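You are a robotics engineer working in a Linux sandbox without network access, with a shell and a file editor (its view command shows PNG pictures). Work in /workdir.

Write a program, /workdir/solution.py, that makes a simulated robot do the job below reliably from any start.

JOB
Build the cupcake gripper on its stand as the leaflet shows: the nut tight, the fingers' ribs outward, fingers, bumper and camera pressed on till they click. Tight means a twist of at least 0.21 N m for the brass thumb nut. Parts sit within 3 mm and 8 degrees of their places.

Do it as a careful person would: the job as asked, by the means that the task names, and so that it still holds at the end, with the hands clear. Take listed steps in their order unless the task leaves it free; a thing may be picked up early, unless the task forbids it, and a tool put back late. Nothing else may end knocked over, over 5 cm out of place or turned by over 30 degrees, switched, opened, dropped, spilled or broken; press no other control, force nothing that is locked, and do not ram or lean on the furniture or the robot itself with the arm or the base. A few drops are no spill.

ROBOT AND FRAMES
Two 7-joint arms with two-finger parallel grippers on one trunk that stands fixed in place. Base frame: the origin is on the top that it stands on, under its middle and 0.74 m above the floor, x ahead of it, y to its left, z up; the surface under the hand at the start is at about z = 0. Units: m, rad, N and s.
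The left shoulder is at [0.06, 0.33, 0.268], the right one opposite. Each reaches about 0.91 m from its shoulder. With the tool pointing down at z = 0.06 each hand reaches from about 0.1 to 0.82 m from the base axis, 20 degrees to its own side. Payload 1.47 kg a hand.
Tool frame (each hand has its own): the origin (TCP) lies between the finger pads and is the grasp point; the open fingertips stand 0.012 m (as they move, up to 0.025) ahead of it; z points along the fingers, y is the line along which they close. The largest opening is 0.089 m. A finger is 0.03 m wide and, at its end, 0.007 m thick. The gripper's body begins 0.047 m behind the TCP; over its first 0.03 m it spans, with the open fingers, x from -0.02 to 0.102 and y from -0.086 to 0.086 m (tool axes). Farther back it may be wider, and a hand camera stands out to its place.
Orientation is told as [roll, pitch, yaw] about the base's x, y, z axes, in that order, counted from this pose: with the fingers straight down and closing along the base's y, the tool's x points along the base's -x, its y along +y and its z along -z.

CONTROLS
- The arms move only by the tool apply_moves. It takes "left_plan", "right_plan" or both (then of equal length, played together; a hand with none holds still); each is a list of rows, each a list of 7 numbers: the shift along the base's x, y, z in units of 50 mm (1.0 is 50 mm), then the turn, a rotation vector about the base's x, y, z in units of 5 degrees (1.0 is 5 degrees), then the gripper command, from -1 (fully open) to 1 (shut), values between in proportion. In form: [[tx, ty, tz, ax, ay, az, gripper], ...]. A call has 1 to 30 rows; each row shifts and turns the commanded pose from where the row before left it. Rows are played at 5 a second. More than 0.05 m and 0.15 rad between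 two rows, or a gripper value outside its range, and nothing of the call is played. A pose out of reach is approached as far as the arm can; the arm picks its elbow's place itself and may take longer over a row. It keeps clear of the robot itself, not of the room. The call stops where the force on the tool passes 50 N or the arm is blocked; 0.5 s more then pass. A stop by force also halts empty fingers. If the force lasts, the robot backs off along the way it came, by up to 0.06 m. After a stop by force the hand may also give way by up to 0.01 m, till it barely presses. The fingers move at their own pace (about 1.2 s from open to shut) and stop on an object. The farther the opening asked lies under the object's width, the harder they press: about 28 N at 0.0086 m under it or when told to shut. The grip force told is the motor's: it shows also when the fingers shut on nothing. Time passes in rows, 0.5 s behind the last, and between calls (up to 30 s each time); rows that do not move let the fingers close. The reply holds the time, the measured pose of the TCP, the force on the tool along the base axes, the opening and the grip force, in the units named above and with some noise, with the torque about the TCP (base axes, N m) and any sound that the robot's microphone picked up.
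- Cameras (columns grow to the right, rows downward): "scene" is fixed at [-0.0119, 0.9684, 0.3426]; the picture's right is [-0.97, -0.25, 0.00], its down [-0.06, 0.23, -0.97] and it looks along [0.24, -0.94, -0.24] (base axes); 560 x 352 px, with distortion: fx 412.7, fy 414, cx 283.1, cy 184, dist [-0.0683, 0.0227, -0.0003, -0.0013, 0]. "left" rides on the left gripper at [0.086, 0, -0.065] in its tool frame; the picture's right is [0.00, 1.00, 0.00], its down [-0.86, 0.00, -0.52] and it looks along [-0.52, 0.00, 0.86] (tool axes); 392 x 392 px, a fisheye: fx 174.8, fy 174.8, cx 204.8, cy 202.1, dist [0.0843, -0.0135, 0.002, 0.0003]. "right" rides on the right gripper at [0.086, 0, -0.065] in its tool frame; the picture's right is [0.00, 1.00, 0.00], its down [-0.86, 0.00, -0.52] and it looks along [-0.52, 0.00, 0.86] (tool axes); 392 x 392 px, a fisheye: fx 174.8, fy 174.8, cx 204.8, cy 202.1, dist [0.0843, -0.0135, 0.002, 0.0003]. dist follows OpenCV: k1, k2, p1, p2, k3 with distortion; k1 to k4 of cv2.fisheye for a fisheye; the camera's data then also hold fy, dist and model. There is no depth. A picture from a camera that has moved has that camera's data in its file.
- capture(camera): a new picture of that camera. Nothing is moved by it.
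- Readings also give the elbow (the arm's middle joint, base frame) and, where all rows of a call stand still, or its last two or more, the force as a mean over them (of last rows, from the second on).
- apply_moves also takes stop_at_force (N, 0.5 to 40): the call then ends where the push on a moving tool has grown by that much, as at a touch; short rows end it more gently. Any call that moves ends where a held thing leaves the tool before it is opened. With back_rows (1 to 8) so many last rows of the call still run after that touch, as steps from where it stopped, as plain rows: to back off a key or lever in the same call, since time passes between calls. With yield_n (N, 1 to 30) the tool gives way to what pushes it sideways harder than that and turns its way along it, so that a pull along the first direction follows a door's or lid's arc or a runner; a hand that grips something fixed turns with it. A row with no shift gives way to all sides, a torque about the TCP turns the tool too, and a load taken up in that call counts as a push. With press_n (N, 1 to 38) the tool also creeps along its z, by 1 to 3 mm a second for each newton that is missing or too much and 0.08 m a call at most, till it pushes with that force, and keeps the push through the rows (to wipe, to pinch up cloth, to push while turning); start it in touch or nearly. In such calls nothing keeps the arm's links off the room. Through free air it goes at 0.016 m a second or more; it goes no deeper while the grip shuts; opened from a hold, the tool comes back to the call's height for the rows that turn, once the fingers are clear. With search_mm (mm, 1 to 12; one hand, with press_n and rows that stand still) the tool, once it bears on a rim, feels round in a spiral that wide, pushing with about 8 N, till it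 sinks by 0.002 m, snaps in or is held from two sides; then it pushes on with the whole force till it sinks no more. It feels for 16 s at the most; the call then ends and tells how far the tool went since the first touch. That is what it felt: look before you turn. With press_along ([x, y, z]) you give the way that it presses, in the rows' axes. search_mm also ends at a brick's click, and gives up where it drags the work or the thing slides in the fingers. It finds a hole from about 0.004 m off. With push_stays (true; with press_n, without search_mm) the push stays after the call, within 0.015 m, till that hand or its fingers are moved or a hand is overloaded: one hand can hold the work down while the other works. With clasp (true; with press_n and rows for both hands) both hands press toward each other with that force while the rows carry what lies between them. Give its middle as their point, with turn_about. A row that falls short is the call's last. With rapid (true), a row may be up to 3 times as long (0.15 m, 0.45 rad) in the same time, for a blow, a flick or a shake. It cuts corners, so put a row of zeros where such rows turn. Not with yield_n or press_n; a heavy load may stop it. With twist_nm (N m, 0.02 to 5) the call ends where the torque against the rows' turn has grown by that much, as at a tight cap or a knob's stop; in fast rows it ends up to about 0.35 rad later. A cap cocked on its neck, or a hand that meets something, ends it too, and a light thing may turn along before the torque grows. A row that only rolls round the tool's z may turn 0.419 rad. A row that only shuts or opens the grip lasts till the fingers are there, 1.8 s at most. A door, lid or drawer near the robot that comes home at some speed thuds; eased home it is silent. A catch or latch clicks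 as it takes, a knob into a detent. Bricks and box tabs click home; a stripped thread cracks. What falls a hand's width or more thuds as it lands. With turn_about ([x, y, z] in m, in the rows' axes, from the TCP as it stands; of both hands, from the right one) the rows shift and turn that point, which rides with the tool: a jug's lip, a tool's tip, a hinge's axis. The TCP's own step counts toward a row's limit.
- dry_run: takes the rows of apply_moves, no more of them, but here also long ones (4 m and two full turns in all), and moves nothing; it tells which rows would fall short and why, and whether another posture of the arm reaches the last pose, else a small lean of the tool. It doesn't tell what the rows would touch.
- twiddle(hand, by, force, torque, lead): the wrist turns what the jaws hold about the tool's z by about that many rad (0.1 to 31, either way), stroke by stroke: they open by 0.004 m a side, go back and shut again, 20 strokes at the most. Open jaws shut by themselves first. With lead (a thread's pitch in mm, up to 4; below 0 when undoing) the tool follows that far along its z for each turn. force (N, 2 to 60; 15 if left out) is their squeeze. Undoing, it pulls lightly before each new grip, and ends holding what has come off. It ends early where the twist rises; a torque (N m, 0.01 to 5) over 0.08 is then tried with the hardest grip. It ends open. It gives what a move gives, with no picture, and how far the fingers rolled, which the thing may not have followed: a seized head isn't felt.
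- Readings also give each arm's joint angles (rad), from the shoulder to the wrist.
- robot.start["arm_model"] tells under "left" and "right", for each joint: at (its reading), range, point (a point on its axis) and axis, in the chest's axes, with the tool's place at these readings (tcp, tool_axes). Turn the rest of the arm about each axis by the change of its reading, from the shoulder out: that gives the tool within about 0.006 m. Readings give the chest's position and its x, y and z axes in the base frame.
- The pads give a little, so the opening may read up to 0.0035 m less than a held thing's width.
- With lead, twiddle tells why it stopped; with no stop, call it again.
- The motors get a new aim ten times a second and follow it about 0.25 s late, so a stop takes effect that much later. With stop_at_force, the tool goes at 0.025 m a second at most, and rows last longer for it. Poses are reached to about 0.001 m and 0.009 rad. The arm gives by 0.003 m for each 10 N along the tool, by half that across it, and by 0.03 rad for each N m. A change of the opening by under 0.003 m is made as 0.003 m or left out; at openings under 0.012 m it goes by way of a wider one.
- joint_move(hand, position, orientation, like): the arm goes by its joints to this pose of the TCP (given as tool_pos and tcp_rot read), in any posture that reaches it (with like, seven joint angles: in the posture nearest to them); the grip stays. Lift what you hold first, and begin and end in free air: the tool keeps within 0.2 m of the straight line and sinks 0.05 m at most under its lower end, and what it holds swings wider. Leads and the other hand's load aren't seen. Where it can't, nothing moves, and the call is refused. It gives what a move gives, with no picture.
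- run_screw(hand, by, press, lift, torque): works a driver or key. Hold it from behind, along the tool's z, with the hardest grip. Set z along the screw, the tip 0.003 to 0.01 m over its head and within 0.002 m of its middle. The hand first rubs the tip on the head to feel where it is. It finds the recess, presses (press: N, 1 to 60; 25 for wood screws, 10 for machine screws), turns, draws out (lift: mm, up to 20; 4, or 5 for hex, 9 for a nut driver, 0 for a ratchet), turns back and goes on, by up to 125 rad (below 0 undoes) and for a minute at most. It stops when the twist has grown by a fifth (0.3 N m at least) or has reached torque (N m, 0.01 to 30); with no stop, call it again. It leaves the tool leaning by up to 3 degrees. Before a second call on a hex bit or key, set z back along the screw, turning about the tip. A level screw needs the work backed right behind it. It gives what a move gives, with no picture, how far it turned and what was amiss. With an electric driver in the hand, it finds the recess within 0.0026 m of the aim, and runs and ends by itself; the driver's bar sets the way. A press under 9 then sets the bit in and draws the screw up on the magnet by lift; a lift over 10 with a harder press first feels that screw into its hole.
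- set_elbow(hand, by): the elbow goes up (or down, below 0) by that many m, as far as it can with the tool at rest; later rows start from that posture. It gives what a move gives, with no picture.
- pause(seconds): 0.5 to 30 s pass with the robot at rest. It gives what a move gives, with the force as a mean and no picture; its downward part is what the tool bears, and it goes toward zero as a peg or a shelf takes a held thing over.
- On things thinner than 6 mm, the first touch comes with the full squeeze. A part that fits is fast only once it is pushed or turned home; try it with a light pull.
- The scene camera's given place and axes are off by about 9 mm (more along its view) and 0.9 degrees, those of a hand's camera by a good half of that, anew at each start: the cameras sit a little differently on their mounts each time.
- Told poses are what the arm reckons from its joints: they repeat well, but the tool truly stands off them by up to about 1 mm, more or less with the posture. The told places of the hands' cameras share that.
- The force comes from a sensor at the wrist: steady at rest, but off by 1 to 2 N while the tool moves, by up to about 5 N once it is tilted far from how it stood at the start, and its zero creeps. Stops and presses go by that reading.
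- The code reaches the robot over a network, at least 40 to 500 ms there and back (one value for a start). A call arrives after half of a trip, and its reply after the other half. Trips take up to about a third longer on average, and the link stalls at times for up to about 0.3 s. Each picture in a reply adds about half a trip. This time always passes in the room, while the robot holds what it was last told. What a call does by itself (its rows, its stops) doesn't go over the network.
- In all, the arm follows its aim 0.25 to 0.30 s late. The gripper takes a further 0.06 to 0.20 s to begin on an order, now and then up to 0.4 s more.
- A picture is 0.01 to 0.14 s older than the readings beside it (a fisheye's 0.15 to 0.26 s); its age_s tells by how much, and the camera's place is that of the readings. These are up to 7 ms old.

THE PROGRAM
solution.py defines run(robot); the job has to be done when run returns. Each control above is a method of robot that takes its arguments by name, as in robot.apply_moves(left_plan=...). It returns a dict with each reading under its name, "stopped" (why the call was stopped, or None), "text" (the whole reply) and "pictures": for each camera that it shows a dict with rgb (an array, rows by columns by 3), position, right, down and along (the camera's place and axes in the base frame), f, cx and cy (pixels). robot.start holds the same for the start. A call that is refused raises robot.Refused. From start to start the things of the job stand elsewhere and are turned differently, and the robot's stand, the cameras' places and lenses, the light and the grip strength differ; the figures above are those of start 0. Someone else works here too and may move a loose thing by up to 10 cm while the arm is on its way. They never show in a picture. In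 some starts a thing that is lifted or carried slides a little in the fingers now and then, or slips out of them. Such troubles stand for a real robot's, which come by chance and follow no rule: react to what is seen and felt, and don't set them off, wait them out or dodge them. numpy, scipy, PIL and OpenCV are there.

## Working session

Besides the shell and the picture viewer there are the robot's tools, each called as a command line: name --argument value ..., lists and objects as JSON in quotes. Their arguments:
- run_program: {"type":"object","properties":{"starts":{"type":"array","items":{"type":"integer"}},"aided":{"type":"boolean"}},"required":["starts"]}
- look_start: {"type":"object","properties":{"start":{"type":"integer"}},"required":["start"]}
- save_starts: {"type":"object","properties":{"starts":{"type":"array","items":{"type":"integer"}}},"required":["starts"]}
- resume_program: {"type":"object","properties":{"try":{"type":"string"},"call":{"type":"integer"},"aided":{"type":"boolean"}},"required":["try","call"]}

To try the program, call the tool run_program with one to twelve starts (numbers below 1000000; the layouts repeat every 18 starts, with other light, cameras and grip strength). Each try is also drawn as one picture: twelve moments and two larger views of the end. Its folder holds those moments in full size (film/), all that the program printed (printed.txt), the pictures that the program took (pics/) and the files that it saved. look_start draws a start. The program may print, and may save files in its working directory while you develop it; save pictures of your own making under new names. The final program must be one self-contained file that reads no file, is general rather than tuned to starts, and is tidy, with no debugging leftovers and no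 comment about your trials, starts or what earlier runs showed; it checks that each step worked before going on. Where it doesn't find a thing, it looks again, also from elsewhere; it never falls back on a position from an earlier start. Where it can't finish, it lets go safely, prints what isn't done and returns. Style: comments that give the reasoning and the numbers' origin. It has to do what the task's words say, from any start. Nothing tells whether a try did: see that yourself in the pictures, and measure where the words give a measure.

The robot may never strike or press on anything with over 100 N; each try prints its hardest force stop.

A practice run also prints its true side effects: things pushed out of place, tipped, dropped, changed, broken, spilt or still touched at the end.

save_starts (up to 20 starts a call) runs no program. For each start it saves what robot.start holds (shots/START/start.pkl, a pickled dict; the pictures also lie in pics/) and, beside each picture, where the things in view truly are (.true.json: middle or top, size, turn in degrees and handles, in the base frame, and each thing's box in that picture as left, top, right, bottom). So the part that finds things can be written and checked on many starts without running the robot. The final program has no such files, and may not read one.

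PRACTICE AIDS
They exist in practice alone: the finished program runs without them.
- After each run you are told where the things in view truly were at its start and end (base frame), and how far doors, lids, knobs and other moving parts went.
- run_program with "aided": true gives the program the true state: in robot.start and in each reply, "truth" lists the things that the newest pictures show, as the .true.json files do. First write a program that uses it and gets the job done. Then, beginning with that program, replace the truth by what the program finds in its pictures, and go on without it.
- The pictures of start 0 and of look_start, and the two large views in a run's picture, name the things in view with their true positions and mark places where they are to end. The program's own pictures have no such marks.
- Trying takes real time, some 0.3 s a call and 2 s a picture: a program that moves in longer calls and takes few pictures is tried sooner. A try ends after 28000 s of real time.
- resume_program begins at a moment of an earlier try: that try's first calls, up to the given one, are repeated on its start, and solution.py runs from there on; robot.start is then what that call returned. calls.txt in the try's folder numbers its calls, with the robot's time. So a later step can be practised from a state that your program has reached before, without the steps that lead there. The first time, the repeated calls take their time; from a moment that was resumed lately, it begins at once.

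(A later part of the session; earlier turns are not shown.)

run_program --starts '[123,124,125,126,127,128,129,130,131,132,133,134]'

```text
start 123: the program ran to its end; ended at 1444 s after 636 calls; force stops 0; side effects: none; picture: runs/051_start123/film.png
truly, at the start (base frame, m): orange cross hub middle [0.288, 0.044, 0.008], turned 176.0 degrees; white finger mount middle [0.1, -0.198, 0.019], turned -172.0 degrees; white finger mount middle [0.138, 0.207, 0.019], turned 90.0 degrees; white finger mount middle [0.045, 0.141, 0.019], turned -59.0 degrees; white finger mount middle [0.019, -0.183, 0.019], turned -98.0 degrees; red clamp disc middle [0.71, -0.155, 0.005], turned -146.0 degrees; brass thumb nut middle [0.226, -0.184, 0.008], turned -118.0 degrees; green palm bumper middle [0.549, -0.393, 0.009], turned 172.0 degrees; black camera middle [0.581, -0.217, 0.012], turned 129.0 degrees; blue finger middle [0.607, -0.508, 0.011], turned -86.0 degrees; blue finger middle [0.518, -0.231, 0.011], turned 41.0 degrees; blue finger middle [0.782, -0.242, 0.011], turned 21.0 degrees; blue finger middle [0.405, -0.537, 0.011], turned -167.0 degrees; cupcake gripper leaflet middle [0.571, 0.072, 0.133], turned -45.0 degrees; parts board middle [0.173, -0.032, 0.008], turned -45.0 degrees
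truly, at the end (base frame, m): orange cross hub middle [0.404, -0.134, 0.074], turned 135.0 degrees; white finger mount middle [0.433, -0.164, 0.087], turned -45.0 degrees; white finger mount middle [0.374, -0.164, 0.087], turned -135.0 degrees; white finger mount middle [0.434, -0.105, 0.087], turned 45.0 degrees; red clamp disc middle [0.402, -0.134, 0.091], turned -25.0 degrees; green palm bumper middle [0.403, -0.134, 0.123], turned -161.0 degrees; black camera middle [0.403, -0.214, 0.062], turned -90.0 degrees; blue finger middle [0.374, -0.105, 0.136], turned 136.0 degrees; blue finger middle [0.434, -0.165, 0.136], turned -45.0 degrees; blue finger middle [0.434, -0.104, 0.136], turned 45.0 degrees; blue finger middle [0.374, -0.165, 0.136], turned -135.0 degrees; scrap tray middle [-0.332, 0.672, 0.015], turned -45.0 degrees
Trying again: the left arm stopped on its way: it fell short.
Trying again: the left arm stopped on its way: it fell short.
The gripper is built.

start 124: the program ran to its end; ended at 1555 s after 647 calls; force stops 0; side effects: none; picture: runs/051_start124/film.png
truly, at the start (base frame, m): orange cross hub middle [0.447, 0.127, 0.008], turned -170.0 degrees; white finger mount middle [0.188, 0.138, 0.019], turned -18.0 degrees; white finger mount middle [0.138, 0.016, 0.019], turned 88.0 degrees; white finger mount middle [0.337, 0.22, 0.019], turned -100.0 degrees; white finger mount middle [0.186, -0.247, 0.019], turned -95.0 degrees; red clamp disc middle [0.245, -0.433, 0.005], turned 115.0 degrees; brass thumb nut middle [0.434, -0.335, 0.008], turned -132.0 degrees; green palm bumper middle [0.164, -0.341, 0.009], turned 14.0 degrees; black camera middle [0.302, -0.287, 0.012], turned -103.0 degrees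; blue finger middle [0.367, -0.473, 0.011], turned 89.0 degrees; blue finger middle [0.441, -0.188, 0.011], turned -11.0 degrees; blue finger middle [0.156, -0.138, 0.011], turned -174.0 degrees; blue finger middle [0.356, -0.358, 0.011], turned 8.0 degrees; cupcake gripper leaflet middle [0.59, -0.182, 0.133], turned -90.0 degrees; parts board middle [0.25, 0.055, 0.008], turned -90.0 degrees
truly, at the end (base frame, m): orange cross hub middle [0.34, -0.18, 0.074], turned 179.0 degrees; white finger mount middle [0.341, -0.138, 0.087], turned 89.0 degrees; white finger mount middle [0.382, -0.18, 0.087], turned -1.0 degrees; white finger mount middle [0.299, -0.18, 0.087], turned 179.0 degrees; white finger mount middle [0.34, -0.221, 0.087], turned -91.0 degrees; red clamp disc middle [0.34, -0.18, 0.091], turned -161.0 degrees; brass thumb nut middle [0.34, -0.18, 0.104], turned -164.0 degrees; green palm bumper middle [0.34, -0.18, 0.123], turned 27.0 degrees; black camera middle [0.284, -0.236, 0.062], turned 73.0 degrees; blue finger middle [0.298, -0.18, 0.136], turned 179.0 degrees; blue finger middle [0.383, -0.18, 0.136], turned -1.0 degrees; blue finger middle [0.34, -0.222, 0.136], turned -91.0 degrees; blue finger middle [0.341, -0.137, 0.136], turned 89.0 degrees
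Trying again: the arm fell short.
The gripper is built.

start 125: the program ran to its end; ended at 1205 s after 551 calls; force stops 0; side effects: none; picture: runs/051_start125/film.png
truly, at the start (base frame, m): orange cross hub middle [0.346, 0.283, 0.008], turned -117.0 degrees; white finger mount middle [0.075, 0.142, 0.019], turned -25.0 degrees; white finger mount middle [0.344, 0.423, 0.019], turned 31.0 degrees; white finger mount middle [0.138, 0.185, 0.019], turned 93.0 degrees; white finger mount middle [0.103, 0.433, 0.019], turned 29.0 degrees; red clamp disc middle [0.355, -0.122, 0.005], turned -151.0 degrees; brass thumb nut middle [0.229, 0.002, 0.008], turned -169.0 degrees; green palm bumper middle [0.2, -0.061, 0.009], turned 157.0 degrees; black camera middle [0.016, -0.122, 0.012], turned -158.0 degrees; blue finger middle [0.262, -0.212, 0.011], turned 63.0 degrees; blue finger middle [0.123, -0.054, 0.011], turned -56.0 degrees; blue finger middle [0.418, 0.032, 0.011], turned -1.0 degrees; blue finger middle [0.301, -0.021, 0.011], turned -18.0 degrees; cupcake gripper leaflet middle [0.559, 0.12, 0.133], turned -90.0 degrees; parts board middle [0.2, 0.355, 0.008], turned -90.0 degrees
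truly, at the end (base frame, m): orange cross hub middle [0.29, 0.12, 0.074], turned -89.0 degrees; white finger mount middle [0.291, 0.079, 0.087], turned -89.0 degrees; white finger mount middle [0.332, 0.122, 0.087], turned 1.0 degrees; white finger mount middle [0.248, 0.12, 0.087], turned -179.0 degrees; white finger mount middle [0.288, 0.162, 0.087], turned 90.0 degrees; red clamp disc middle [0.291, 0.12, 0.091], turned -136.0 degrees; brass thumb nut middle [0.29, 0.12, 0.104], turned 107.0 degrees; green palm bumper middle [0.29, 0.12, 0.123], turned 170.0 degrees; black camera middle [0.234, 0.064, 0.062], turned -21.0 degrees; blue finger middle [0.247, 0.12, 0.136], turned -179.0 degrees; blue finger middle [0.289, 0.163, 0.136], turned 92.0 degrees; blue finger middle [0.332, 0.122, 0.136], turned 2.0 degrees; blue finger middle [0.291, 0.078, 0.136], turned -88.0 degrees
Trying again: the mount is not where it was.
The gripper is built.

start 126: the program ran to its end; ended at 1371 s after 637 calls; force stops 0; side effects: none; picture: runs/051_start126/film.png
truly, at the start (base frame, m): orange cross hub middle [0.393, 0.222, 0.008], turned 82.0 degrees; white finger mount middle [0.118, 0.465, 0.019], turned -123.0 degrees; white finger mount middle [0.351, 0.345, 0.019], turned 111.0 degrees; white finger mount middle [0.454, 0.088, 0.019], turned 90.0 degrees; white finger mount middle [0.196, 0.14, 0.019], turned 57.0 degrees; red clamp disc middle [0.116, -0.035, 0.005], turned -21.0 degrees; brass thumb nut middle [0.506, -0.17, 0.008], turned 98.0 degrees; green palm bumper middle [0.423, -0.167, 0.009], turned 175.0 degrees; black camera middle [0.429, -0.019, 0.012], turned -115.0 degrees; blue finger middle [0.129, 0.041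, 0.011], turned -88.0 degrees; blue finger middle [0.351, -0.359, 0.011], turned 60.0 degrees; blue finger middle [0.33, -0.051, 0.011], turned -160.0 degrees; blue finger middle [0.216, -0.102, 0.011], turned 107.0 degrees; cupcake gripper leaflet middle [0.608, 0.083, 0.133], turned -90.0 degrees; parts board middle [0.25, 0.305, 0.008], turned -90.0 degrees
truly, at the end (base frame, m): orange cross hub middle [0.34, 0.07, 0.074], turned 89.0 degrees; white finger mount middle [0.299, 0.07, 0.087], turned 179.0 degrees; white finger mount middle [0.34, 0.029, 0.087], turned -91.0 degrees; white finger mount middle [0.341, 0.112, 0.087], turned 90.0 degrees; white finger mount middle [0.382, 0.07, 0.087], turned -1.0 degrees; red clamp disc middle [0.34, 0.07, 0.091], turned 23.0 degrees; brass thumb nut middle [0.34, 0.07, 0.104], turned 102.0 degrees; green palm bumper middle [0.34, 0.07, 0.123], turned -167.0 degrees; black camera middle [0.284, 0.014, 0.062], turned -16.0 degrees; blue finger middle [0.382, 0.07, 0.136], turned -1.0 degrees; blue finger middle [0.341, 0.113, 0.136], turned 89.0 degrees; blue finger middle [0.34, 0.028, 0.136], turned -91.0 degrees; blue finger middle [0.298, 0.07, 0.136], turned 179.0 degrees
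Trying again: the jaws shut to 0.0 mm on the mount.
The gripper is built.

start 127: the program ran to its end; ended at 1277 s after 590 calls; force stops 0; side effects: none; picture: runs/051_start127/film.png
truly, at the start (base frame, m): orange cross hub middle [0.39, 0.084, 0.008], turned 6.0 degrees; white finger mount middle [0.297, 0.208, 0.02], turned 164.0 degrees; white finger mount middle [0.111, 0.196, 0.019], turned -23.0 degrees; white finger mount middle [0.138, 0.065, 0.019], turned -90.0 degrees; white finger mount middle [0.34, -0.189, 0.019], turned 126.0 degrees; red clamp disc middle [0.183, -0.14, 0.005], turned 10.0 degrees; brass thumb nut middle [0.278, -0.353, 0.008], turned -50.0 degrees; green palm bumper middle [0.363, -0.363, 0.009], turned 161.0 degrees; black camera middle [0.479, -0.053, 0.012], turned 155.0 degrees; blue finger middle [0.221, -0.002, 0.011], turned 57.0 degrees; blue finger middle [0.331, -0.255, 0.011], turned 74.0 degrees; blue finger middle [0.209, -0.489, 0.011], turned -79.0 degrees; blue finger middle [0.429, -0.388, 0.011], turned 157.0 degrees; cupcake gripper leaflet middle [0.603, -0.077, 0.133], turned -91.0 degrees
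truly, at the end (base frame, m): orange cross hub middle [0.34, -0.08, 0.074], turned 1.0 degrees; white finger mount middle [0.381, -0.079, 0.087], turned 0.0 degrees; white finger mount middle [0.299, -0.08, 0.087], turned -178.0 degrees; white finger mount middle [0.341, -0.121, 0.087], turned -90.0 degrees; white finger mount middle [0.34, -0.038, 0.087], turned 90.0 degrees; red clamp disc middle [0.34, -0.079, 0.091], turned 20.0 degrees; green palm bumper middle [0.34, -0.08, 0.123], turned -154.0 degrees; black camera middle [0.284, -0.136, 0.062], turned 67.0 degrees; blue finger middle [0.341, -0.122, 0.136], turned -89.0 degrees; blue finger middle [0.382, -0.079, 0.136], turned 0.0 degrees; blue finger middle [0.34, -0.037, 0.136], turned 91.0 degrees; blue finger middle [0.298, -0.08, 0.136], turned -179.0 degrees
The gripper is built.

start 128: the program ran to its end; ended at 1283 s after 572 calls; force stops 0; side effects: none; picture: runs/051_start128/film.png
truly, at the start (base frame, m): orange cross hub middle [0.431, 0.274, 0.008], turned 174.0 degrees; white finger mount middle [0.167, 0.207, 0.019], turned 114.0 degrees; white finger mount middle [0.143, 0.018, 0.019], turned 32.0 degrees; white finger mount middle [0.36, -0.123, 0.019], turned -173.0 degrees; white finger mount middle [0.396, 0.146, 0.019], turned 39.0 degrees; red clamp disc middle [0.273, -0.138, 0.005], turned 85.0 degrees; brass thumb nut middle [0.418, -0.353, 0.008], turned 144.0 degrees; green palm bumper middle [0.371, -0.175, 0.009], turned -104.0 degrees; black camera middle [0.396, -0.47, 0.012], turned -48.0 degrees; blue finger middle [0.186, -0.277, 0.011], turned 52.0 degrees; blue finger middle [0.365, -0.257, 0.011], turned -151.0 degrees; blue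 finger middle [0.458, -0.02, 0.011], turned -20.0 degrees; blue finger middle [0.125, -0.16, 0.011], turned 117.0 degrees; cupcake gripper leaflet middle [0.607, -0.035, 0.133], turned -91.0 degrees; parts board middle [0.25, 0.205, 0.008], turned -90.0 degrees
truly, at the end (base frame, m): orange cross hub middle [0.34, -0.03, 0.074], turned 179.0 degrees; white finger mount middle [0.299, -0.029, 0.087], turned 179.0 degrees; white finger mount middle [0.341, 0.011, 0.087], turned 89.0 degrees; white finger mount middle [0.34, -0.072, 0.087], turned -90.0 degrees; white finger mount middle [0.382, -0.03, 0.087], turned 0.0 degrees; red clamp disc middle [0.341, -0.03, 0.091], turned 129.0 degrees; green palm bumper middle [0.34, -0.03, 0.123], turned -88.0 degrees; black camera middle [0.284, -0.086, 0.062], turned 103.0 degrees; blue finger middle [0.341, 0.012, 0.136], turned 90.0 degrees; blue finger middle [0.298, -0.029, 0.136], turned 180.0 degrees; blue finger middle [0.34, -0.072, 0.136], turned -90.0 degrees; blue finger middle [0.383, -0.03, 0.136], turned 0.0 degrees
Trying again: the mount is not where it was.
The gripper is built.

start 129: the program ran to its end; ended at 1197 s after 538 calls; force stops 0; side effects: none; picture: runs/051_start129/film.png
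truly, at the start (base frame, m): orange cross hub middle [0.407, 0.241, 0.008], turned 105.0 degrees; white finger mount middle [0.266, 0.167, 0.019], turned 22.0 degrees; white finger mount middle [0.41, 0.389, 0.019], turned -117.0 degrees; white finger mount middle [0.104, 0.133, 0.019], turned -178.0 degrees; white finger mount middle [0.18, 0.076, 0.019], turned -159.0 degrees; red clamp disc middle [0.248, -0.075, 0.005], turned 20.0 degrees; brass thumb nut middle [0.424, -0.03, 0.008], turned 177.0 degrees; green palm bumper middle [0.123, -0.016, 0.009], turned 80.0 degrees; black camera middle [0.224, 0.014, 0.012], turned -171.0 degrees; blue finger middle [0.212, -0.158, 0.011], turned 64.0 degrees; blue finger middle [0.436, -0.142, 0.011], turned -111.0 degrees; blue finger middle [0.458, 0.069, 0.011], turned -42.0 degrees; blue finger middle [0.34, -0.078, 0.011], turned -179.0 degrees; cupcake gripper leaflet middle [0.609, 0.07, 0.133], turned -90.0 degrees; parts board middle [0.25, 0.305, 0.008], turned -90.0 degrees
truly, at the end (base frame, m): orange cross hub middle [0.34, 0.07, 0.074], turned 90.0 degrees; white finger mount middle [0.382, 0.07, 0.087], turned 0.0 degrees; white finger mount middle [0.34, 0.028, 0.087], turned -90.0 degrees; white finger mount middle [0.339, 0.111, 0.087], turned 90.0 degrees; white finger mount middle [0.298, 0.069, 0.087], turned -179.0 degrees; red clamp disc middle [0.34, 0.07, 0.091], turned 34.0 degrees; brass thumb nut middle [0.34, 0.07, 0.104], turned 151.0 degrees; green palm bumper middle [0.34, 0.07, 0.123], turned 96.0 degrees; black camera middle [0.284, 0.014, 0.062], turned 135.0 degrees; blue finger middle [0.339, 0.112, 0.136], turned 91.0 degrees; blue finger middle [0.382, 0.07, 0.136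], turned 1.0 degrees; blue finger middle [0.34, 0.027, 0.136], turned -89.0 degrees; blue finger middle [0.297, 0.069, 0.136], turned -180.0 degrees
Trying again: the mount is not where it was.
The gripper is built.

start 130: the program ran to its end; ended at 1253 s after 583 calls; force stops 0; side effects: none; picture: runs/051_start130/film.png
truly, at the start (base frame, m): orange cross hub middle [0.401, 0.194, 0.008], turned -44.0 degrees; white finger mount middle [0.172, 0.146, 0.019], turned -104.0 degrees; white finger mount middle [0.125, -0.099, 0.019], turned -177.0 degrees; white finger mount middle [0.25, -0.139, 0.019], turned 116.0 degrees; white finger mount middle [0.439, -0.051, 0.019], turned 137.0 degrees; red clamp disc middle [0.23, -0.235, 0.005], turned 85.0 degrees; brass thumb nut middle [0.299, -0.232, 0.008], turned 50.0 degrees; green palm bumper middle [0.513, -0.436, 0.009], turned -125.0 degrees; black camera middle [0.377, -0.362, 0.012], turned 138.0 degrees; blue finger middle [0.21, -0.379, 0.011], turned 107.0 degrees; blue finger middle [0.474, -0.326, 0.011], turned 35.0 degrees; blue finger middle [0.212, -0.475, 0.011], turned -153.0 degrees; blue finger middle [0.416, -0.474, 0.011], turned -86.0 degrees; cupcake gripper leaflet middle [0.609, -0.049, 0.133], turned -92.0 degrees; parts board middle [0.25, 0.155, 0.008], turned -90.0 degrees
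truly, at the end (base frame, m): orange cross hub middle [0.34, -0.08, 0.074], turned -90.0 degrees; white finger mount middle [0.382, -0.079, 0.087], turned 0.0 degrees; white finger mount middle [0.34, -0.121, 0.087], turned -90.0 degrees; white finger mount middle [0.299, -0.08, 0.087], turned -180.0 degrees; white finger mount middle [0.34, -0.039, 0.087], turned 90.0 degrees; red clamp disc middle [0.34, -0.08, 0.091], turned 103.0 degrees; green palm bumper middle [0.34, -0.08, 0.123], turned -77.0 degrees; black camera middle [0.284, -0.136, 0.062], turned 72.0 degrees; blue finger middle [0.298, -0.08, 0.136], turned -179.0 degrees; blue finger middle [0.341, -0.122, 0.136], turned -89.0 degrees; blue finger middle [0.383, -0.079, 0.136], turned 0.0 degrees; blue finger middle [0.34, -0.038, 0.136], turned 90.0 degrees
Trying again: the finger is not where it was.
The gripper is built.

start 131: the program ran to its end; ended at 1173 s after 523 calls; force stops 0; side effects: none; picture: runs/051_start131/film.png
truly, at the start (base frame, m): orange cross hub middle [0.391, 0.173, 0.008], turned -110.0 degrees; white finger mount middle [0.195, 0.255, 0.019], turned 90.0 degrees; white finger mount middle [0.379, 0.344, 0.019], turned -176.0 degrees; white finger mount middle [0.279, 0.402, 0.019], turned 118.0 degrees; white finger mount middle [0.432, -0.152, 0.019], turned -23.0 degrees; red clamp disc middle [0.292, -0.162, 0.005], turned -158.0 degrees; brass thumb nut middle [0.174, -0.251, 0.008], turned -18.0 degrees; green palm bumper middle [0.267, -0.293, 0.009], turned -175.0 degrees; black camera middle [0.256, -0.386, 0.012], turned -140.0 degrees; blue finger middle [0.089, -0.14, 0.011], turned 44.0 degrees; blue finger middle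 [0.4, -0.34, 0.011], turned -90.0 degrees; blue finger middle [0.177, -0.05, 0.011], turned -43.0 degrees; blue finger middle [0.412, -0.443, 0.011], turned -103.0 degrees; cupcake gripper leaflet middle [0.599, -0.034, 0.133], turned -89.0 degrees; parts board middle [0.25, 0.205, 0.008], turned -90.0 degrees
truly, at the end (base frame, m): orange cross hub middle [0.34, -0.03, 0.074], turned -91.0 degrees; white finger mount middle [0.341, 0.012, 0.087], turned 89.0 degrees; white finger mount middle [0.299, -0.03, 0.087], turned 180.0 degrees; white finger mount middle [0.339, -0.072, 0.087], turned -92.0 degrees; white finger mount middle [0.382, -0.031, 0.087], turned -1.0 degrees; red clamp disc middle [0.34, -0.03, 0.091], turned -146.0 degrees; green palm bumper middle [0.34, -0.03, 0.123], turned -161.0 degrees; black camera middle [0.284, -0.086, 0.062], turned 105.0 degrees; blue finger middle [0.339, -0.073, 0.136], turned -91.0 degrees; blue finger middle [0.341, 0.013, 0.136], turned 89.0 degrees; blue finger middle [0.383, -0.031, 0.136], turned -2.0 degrees; blue finger middle [0.298, -0.03, 0.136], turned 179.0 degrees
Trying again: the mount is not where it was.
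Trying again: the arm fell short.
Trying again: the hand touched something on its way in.
The gripper is built.

start 132: the program ran to its end; ended at 1301 s after 625 calls; force stops 0; side effects: none; picture: runs/051_start132/film.png
truly, at the start (base frame, m): orange cross hub middle [0.317, 0.178, 0.008], turned 91.0 degrees; white finger mount middle [0.382, 0.295, 0.019], turned -121.0 degrees; white finger mount middle [0.201, -0.044, 0.019], turned -112.0 degrees; white finger mount middle [0.191, -0.276, 0.019], turned -40.0 degrees; white finger mount middle [0.089, 0.055, 0.019], turned 19.0 degrees; red clamp disc middle [0.292, -0.295, 0.005], turned 0.0 degrees; brass thumb nut middle [0.27, -0.194, 0.008], turned -84.0 degrees; green palm bumper middle [0.396, 0.011, 0.009], turned 50.0 degrees; black camera middle [0.163, -0.334, 0.012], turned -5.0 degrees; blue finger middle [0.294, 0.01, 0.011], turned 92.0 degrees; blue finger middle [0.084, -0.079, 0.011], turned 140.0 degrees; blue finger middle [0.396, -0.286, 0.011], turned -67.0 degrees; blue finger middle [0.386, -0.398, 0.011], turned -134.0 degrees; cupcake gripper leaflet middle [0.559, -0.08, 0.133], turned -90.0 degrees; parts board middle [0.2, 0.155, 0.008], turned -90.0 degrees
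truly, at the end (base frame, m): orange cross hub middle [0.29, -0.08, 0.074], turned 89.0 degrees; white finger mount middle [0.249, -0.08, 0.087], turned 179.0 degrees; white finger mount middle [0.331, -0.08, 0.087], turned -1.0 degrees; white finger mount middle [0.291, -0.039, 0.087], turned 89.0 degrees; white finger mount middle [0.29, -0.122, 0.087], turned -91.0 degrees; red clamp disc middle [0.29, -0.08, 0.091], turned 18.0 degrees; brass thumb nut middle [0.29, -0.08, 0.104], turned -110.0 degrees; green palm bumper middle [0.29, -0.08, 0.123], turned 36.0 degrees; black camera middle [0.234, -0.136, 0.062], turned 74.0 degrees; blue finger middle [0.332, -0.08, 0.136], turned -1.0 degrees; blue finger middle [0.248, -0.08, 0.136], turned 179.0 degrees; blue finger middle [0.29, -0.123, 0.136], turned -91.0 degrees; blue finger middle [0.291, -0.039, 0.136], turned 89.0 degrees
Trying again: the jaws shut to 0.0 mm on the hub.
Trying again: the arm fell short.
Trying again: the arm fell short.
The gripper is built.

start 133: the program ran to its end; ended at 1362 s after 691 calls; force stops 0; side effects: none; picture: runs/051_start133/film.png
truly, at the start (base frame, m): orange cross hub middle [0.731, -0.082, 0.008], turned 177.0 degrees; white finger mount middle [0.874, -0.057, 0.019], turned 133.0 degrees; white finger mount middle [0.664, 0.115, 0.019], turned -169.0 degrees; white finger mount middle [0.616, 0.053, 0.019], turned 16.0 degrees; white finger mount middle [0.588, 0.158, 0.019], turned -153.0 degrees; red clamp disc middle [0.419, 0.008, 0.005], turned 18.0 degrees; brass thumb nut middle [0.36, 0.133, 0.008], turned -32.0 degrees; green palm bumper middle [0.231, 0.116, 0.009], turned 93.0 degrees; black camera middle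 [0.54, 0.051, 0.012], turned -2.0 degrees; blue finger middle [0.569, -0.139, 0.011], turned -84.0 degrees; blue finger middle [0.493, 0.102, 0.011], turned -119.0 degrees; blue finger middle [0.271, -0.202, 0.011], turned 47.0 degrees; blue finger middle [0.469, -0.123, 0.011], turned -174.0 degrees; cupcake gripper leaflet middle [0.623, -0.301, 0.133], turned 180.0 degrees
truly, at the end (base frame, m): orange cross hub middle [0.57, -0.04, 0.074], turned 90.0 degrees; white finger mount middle [0.571, -0.082, 0.087], turned -90.0 degrees; white finger mount middle [0.528, -0.04, 0.087], turned 180.0 degrees; white finger mount middle [0.612, -0.039, 0.087], turned 0.0 degrees; white finger mount middle [0.57, 0.001, 0.087], turned 91.0 degrees; red clamp disc middle [0.57, -0.04, 0.091], turned 9.0 degrees; brass thumb nut middle [0.57, -0.04, 0.104], turned -87.0 degrees; green palm bumper middle [0.57, -0.04, 0.123], turned 79.0 degrees; black camera middle [0.514, 0.016, 0.062], turned 148.0 degrees; blue finger middle [0.613, -0.039, 0.136], turned 0.0 degrees; blue finger middle [0.527, -0.04, 0.136], turned -180.0 degrees; blue finger middle [0.571, -0.083, 0.136], turned -90.0 degrees; blue finger middle [0.57, 0.002, 0.136], turned 91.0 degrees
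Trying again: the jaws shut to 0.0 mm on the bumper.
Trying again: the right arm stopped on its way: stopped in row 25 (right hand): the held thing left the tool; the commanded pose is now the measured one.
Trying again: the hand touched something on its way in.
The gripper is built.

start 134: the program ran to its end; ended at 1218 s after 550 calls; force stops 0; side effects: none; picture: runs/051_start134/film.png
truly, at the start (base frame, m): orange cross hub middle [0.366, 0.316, 0.008], turned 178.0 degrees; white finger mount middle [0.073, 0.132, 0.019], turned -53.0 degrees; white finger mount middle [0.15, 0.468, 0.019], turned 101.0 degrees; white finger mount middle [0.222, -0.015, 0.019], turned -172.0 degrees; white finger mount middle [0.243, 0.09, 0.019], turned 19.0 degrees; red clamp disc middle [0.178, -0.135, 0.005], turned -101.0 degrees; brass thumb nut middle [0.407, -0.382, 0.008], turned 25.0 degrees; green palm bumper middle [0.248, -0.308, 0.009], turned -167.0 degrees; black camera middle [0.088, -0.117, 0.012], turned -69.0 degrees; blue finger middle [0.302, -0.187, 0.011], turned 121.0 degrees; blue finger middle [0.379, -0.278, 0.011], turned -26.0 degrees; blue finger middle [0.339, -0.07, 0.011], turned -70.0 degrees; blue finger middle [0.467, -0.189, 0.011], turned 23.0 degrees; cupcake gripper leaflet middle [0.609, 0.07, 0.133], turned -90.0 degrees; parts board middle [0.25, 0.305, 0.008], turned -90.0 degrees
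truly, at the end (base frame, m): orange cross hub middle [0.34, 0.07, 0.074], turned -180.0 degrees; white finger mount middle [0.341, 0.028, 0.087], turned -90.0 degrees; white finger mount middle [0.34, 0.112, 0.087], turned 90.0 degrees; white finger mount middle [0.299, 0.07, 0.087], turned -180.0 degrees; white finger mount middle [0.382, 0.071, 0.087], turned 0.0 degrees; red clamp disc middle [0.34, 0.07, 0.091], turned -64.0 degrees; brass thumb nut middle [0.34, 0.07, 0.104], turned 61.0 degrees; green palm bumper middle [0.34, 0.07, 0.123], turned -152.0 degrees; black camera middle [0.284, 0.014, 0.062], turned 15.0 degrees; blue finger middle [0.34, 0.028, 0.136], turned -90.0 degrees; blue finger middle [0.298, 0.07, 0.136], turned 180.0 degrees; blue finger middle [0.383, 0.071, 0.136], turned 0.0 degrees; blue finger middle [0.34, 0.113, 0.136], turned 90.0 degrees
The gripper is built.
```

```bash
cd /workdir; ls runs/051_start123 runs/051_start123/film; python3 - <<'E'
import cv2,glob,numpy as np
ims=[]
for r in sorted(glob.glob('/workdir/runs/051_start*')):
    f=sorted(glob.glob(r+'/pics/*.png'))[-1]
    im=cv2.imread(f)[40:300,70:330]; im=cv2.resize(im,(320,320),interpolation=cv2.INTER_CUBIC)
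    cv2.putText(im,r[-8:],(4,16),0,0.5,(255,255,255),1); ims.append(im)
cv2.imwrite('/workdir/tmp/a.png',np.vstack([np.hstack(ims[i:i+4]) for i in range(0,12,4)]))
E
for r in runs/051_start*; do echo $r twiddles $(grep -c twiddle $r/calls.txt) pics $(grep -c capture $r/calls.txt); done
```

```text
runs/051_start123:
calls.txt
film
film.png
pics
printed.txt
solution.py

runs/051_start123/film:
00_0s.png
01_39s.png
02_99s.png
03_148s.png
04_219s.png
05_314s.png
06_486s.png
07_684s.png
08_875s.png
09_1024s.png
10_1264s.png
11_1444s.png
runs/051_start123 twiddles 4 pics 86
runs/051_start124 twiddles 4 pics 86
runs/051_start125 twiddles 4 pics 78
runs/051_start126 twiddles 4 pics 90
runs/051_start127 twiddles 4 pics 80
runs/051_start128 twiddles 4 pics 80
runs/051_start129 twiddles 5 pics 79
runs/051_start130 twiddles 4 pics 82
runs/051_start131 twiddles 4 pics 77
runs/051_start132 twiddles 4 pics 90
runs/051_start133 twiddles 4 pics 89
runs/051_start134 twiddles 4 pics 76
```

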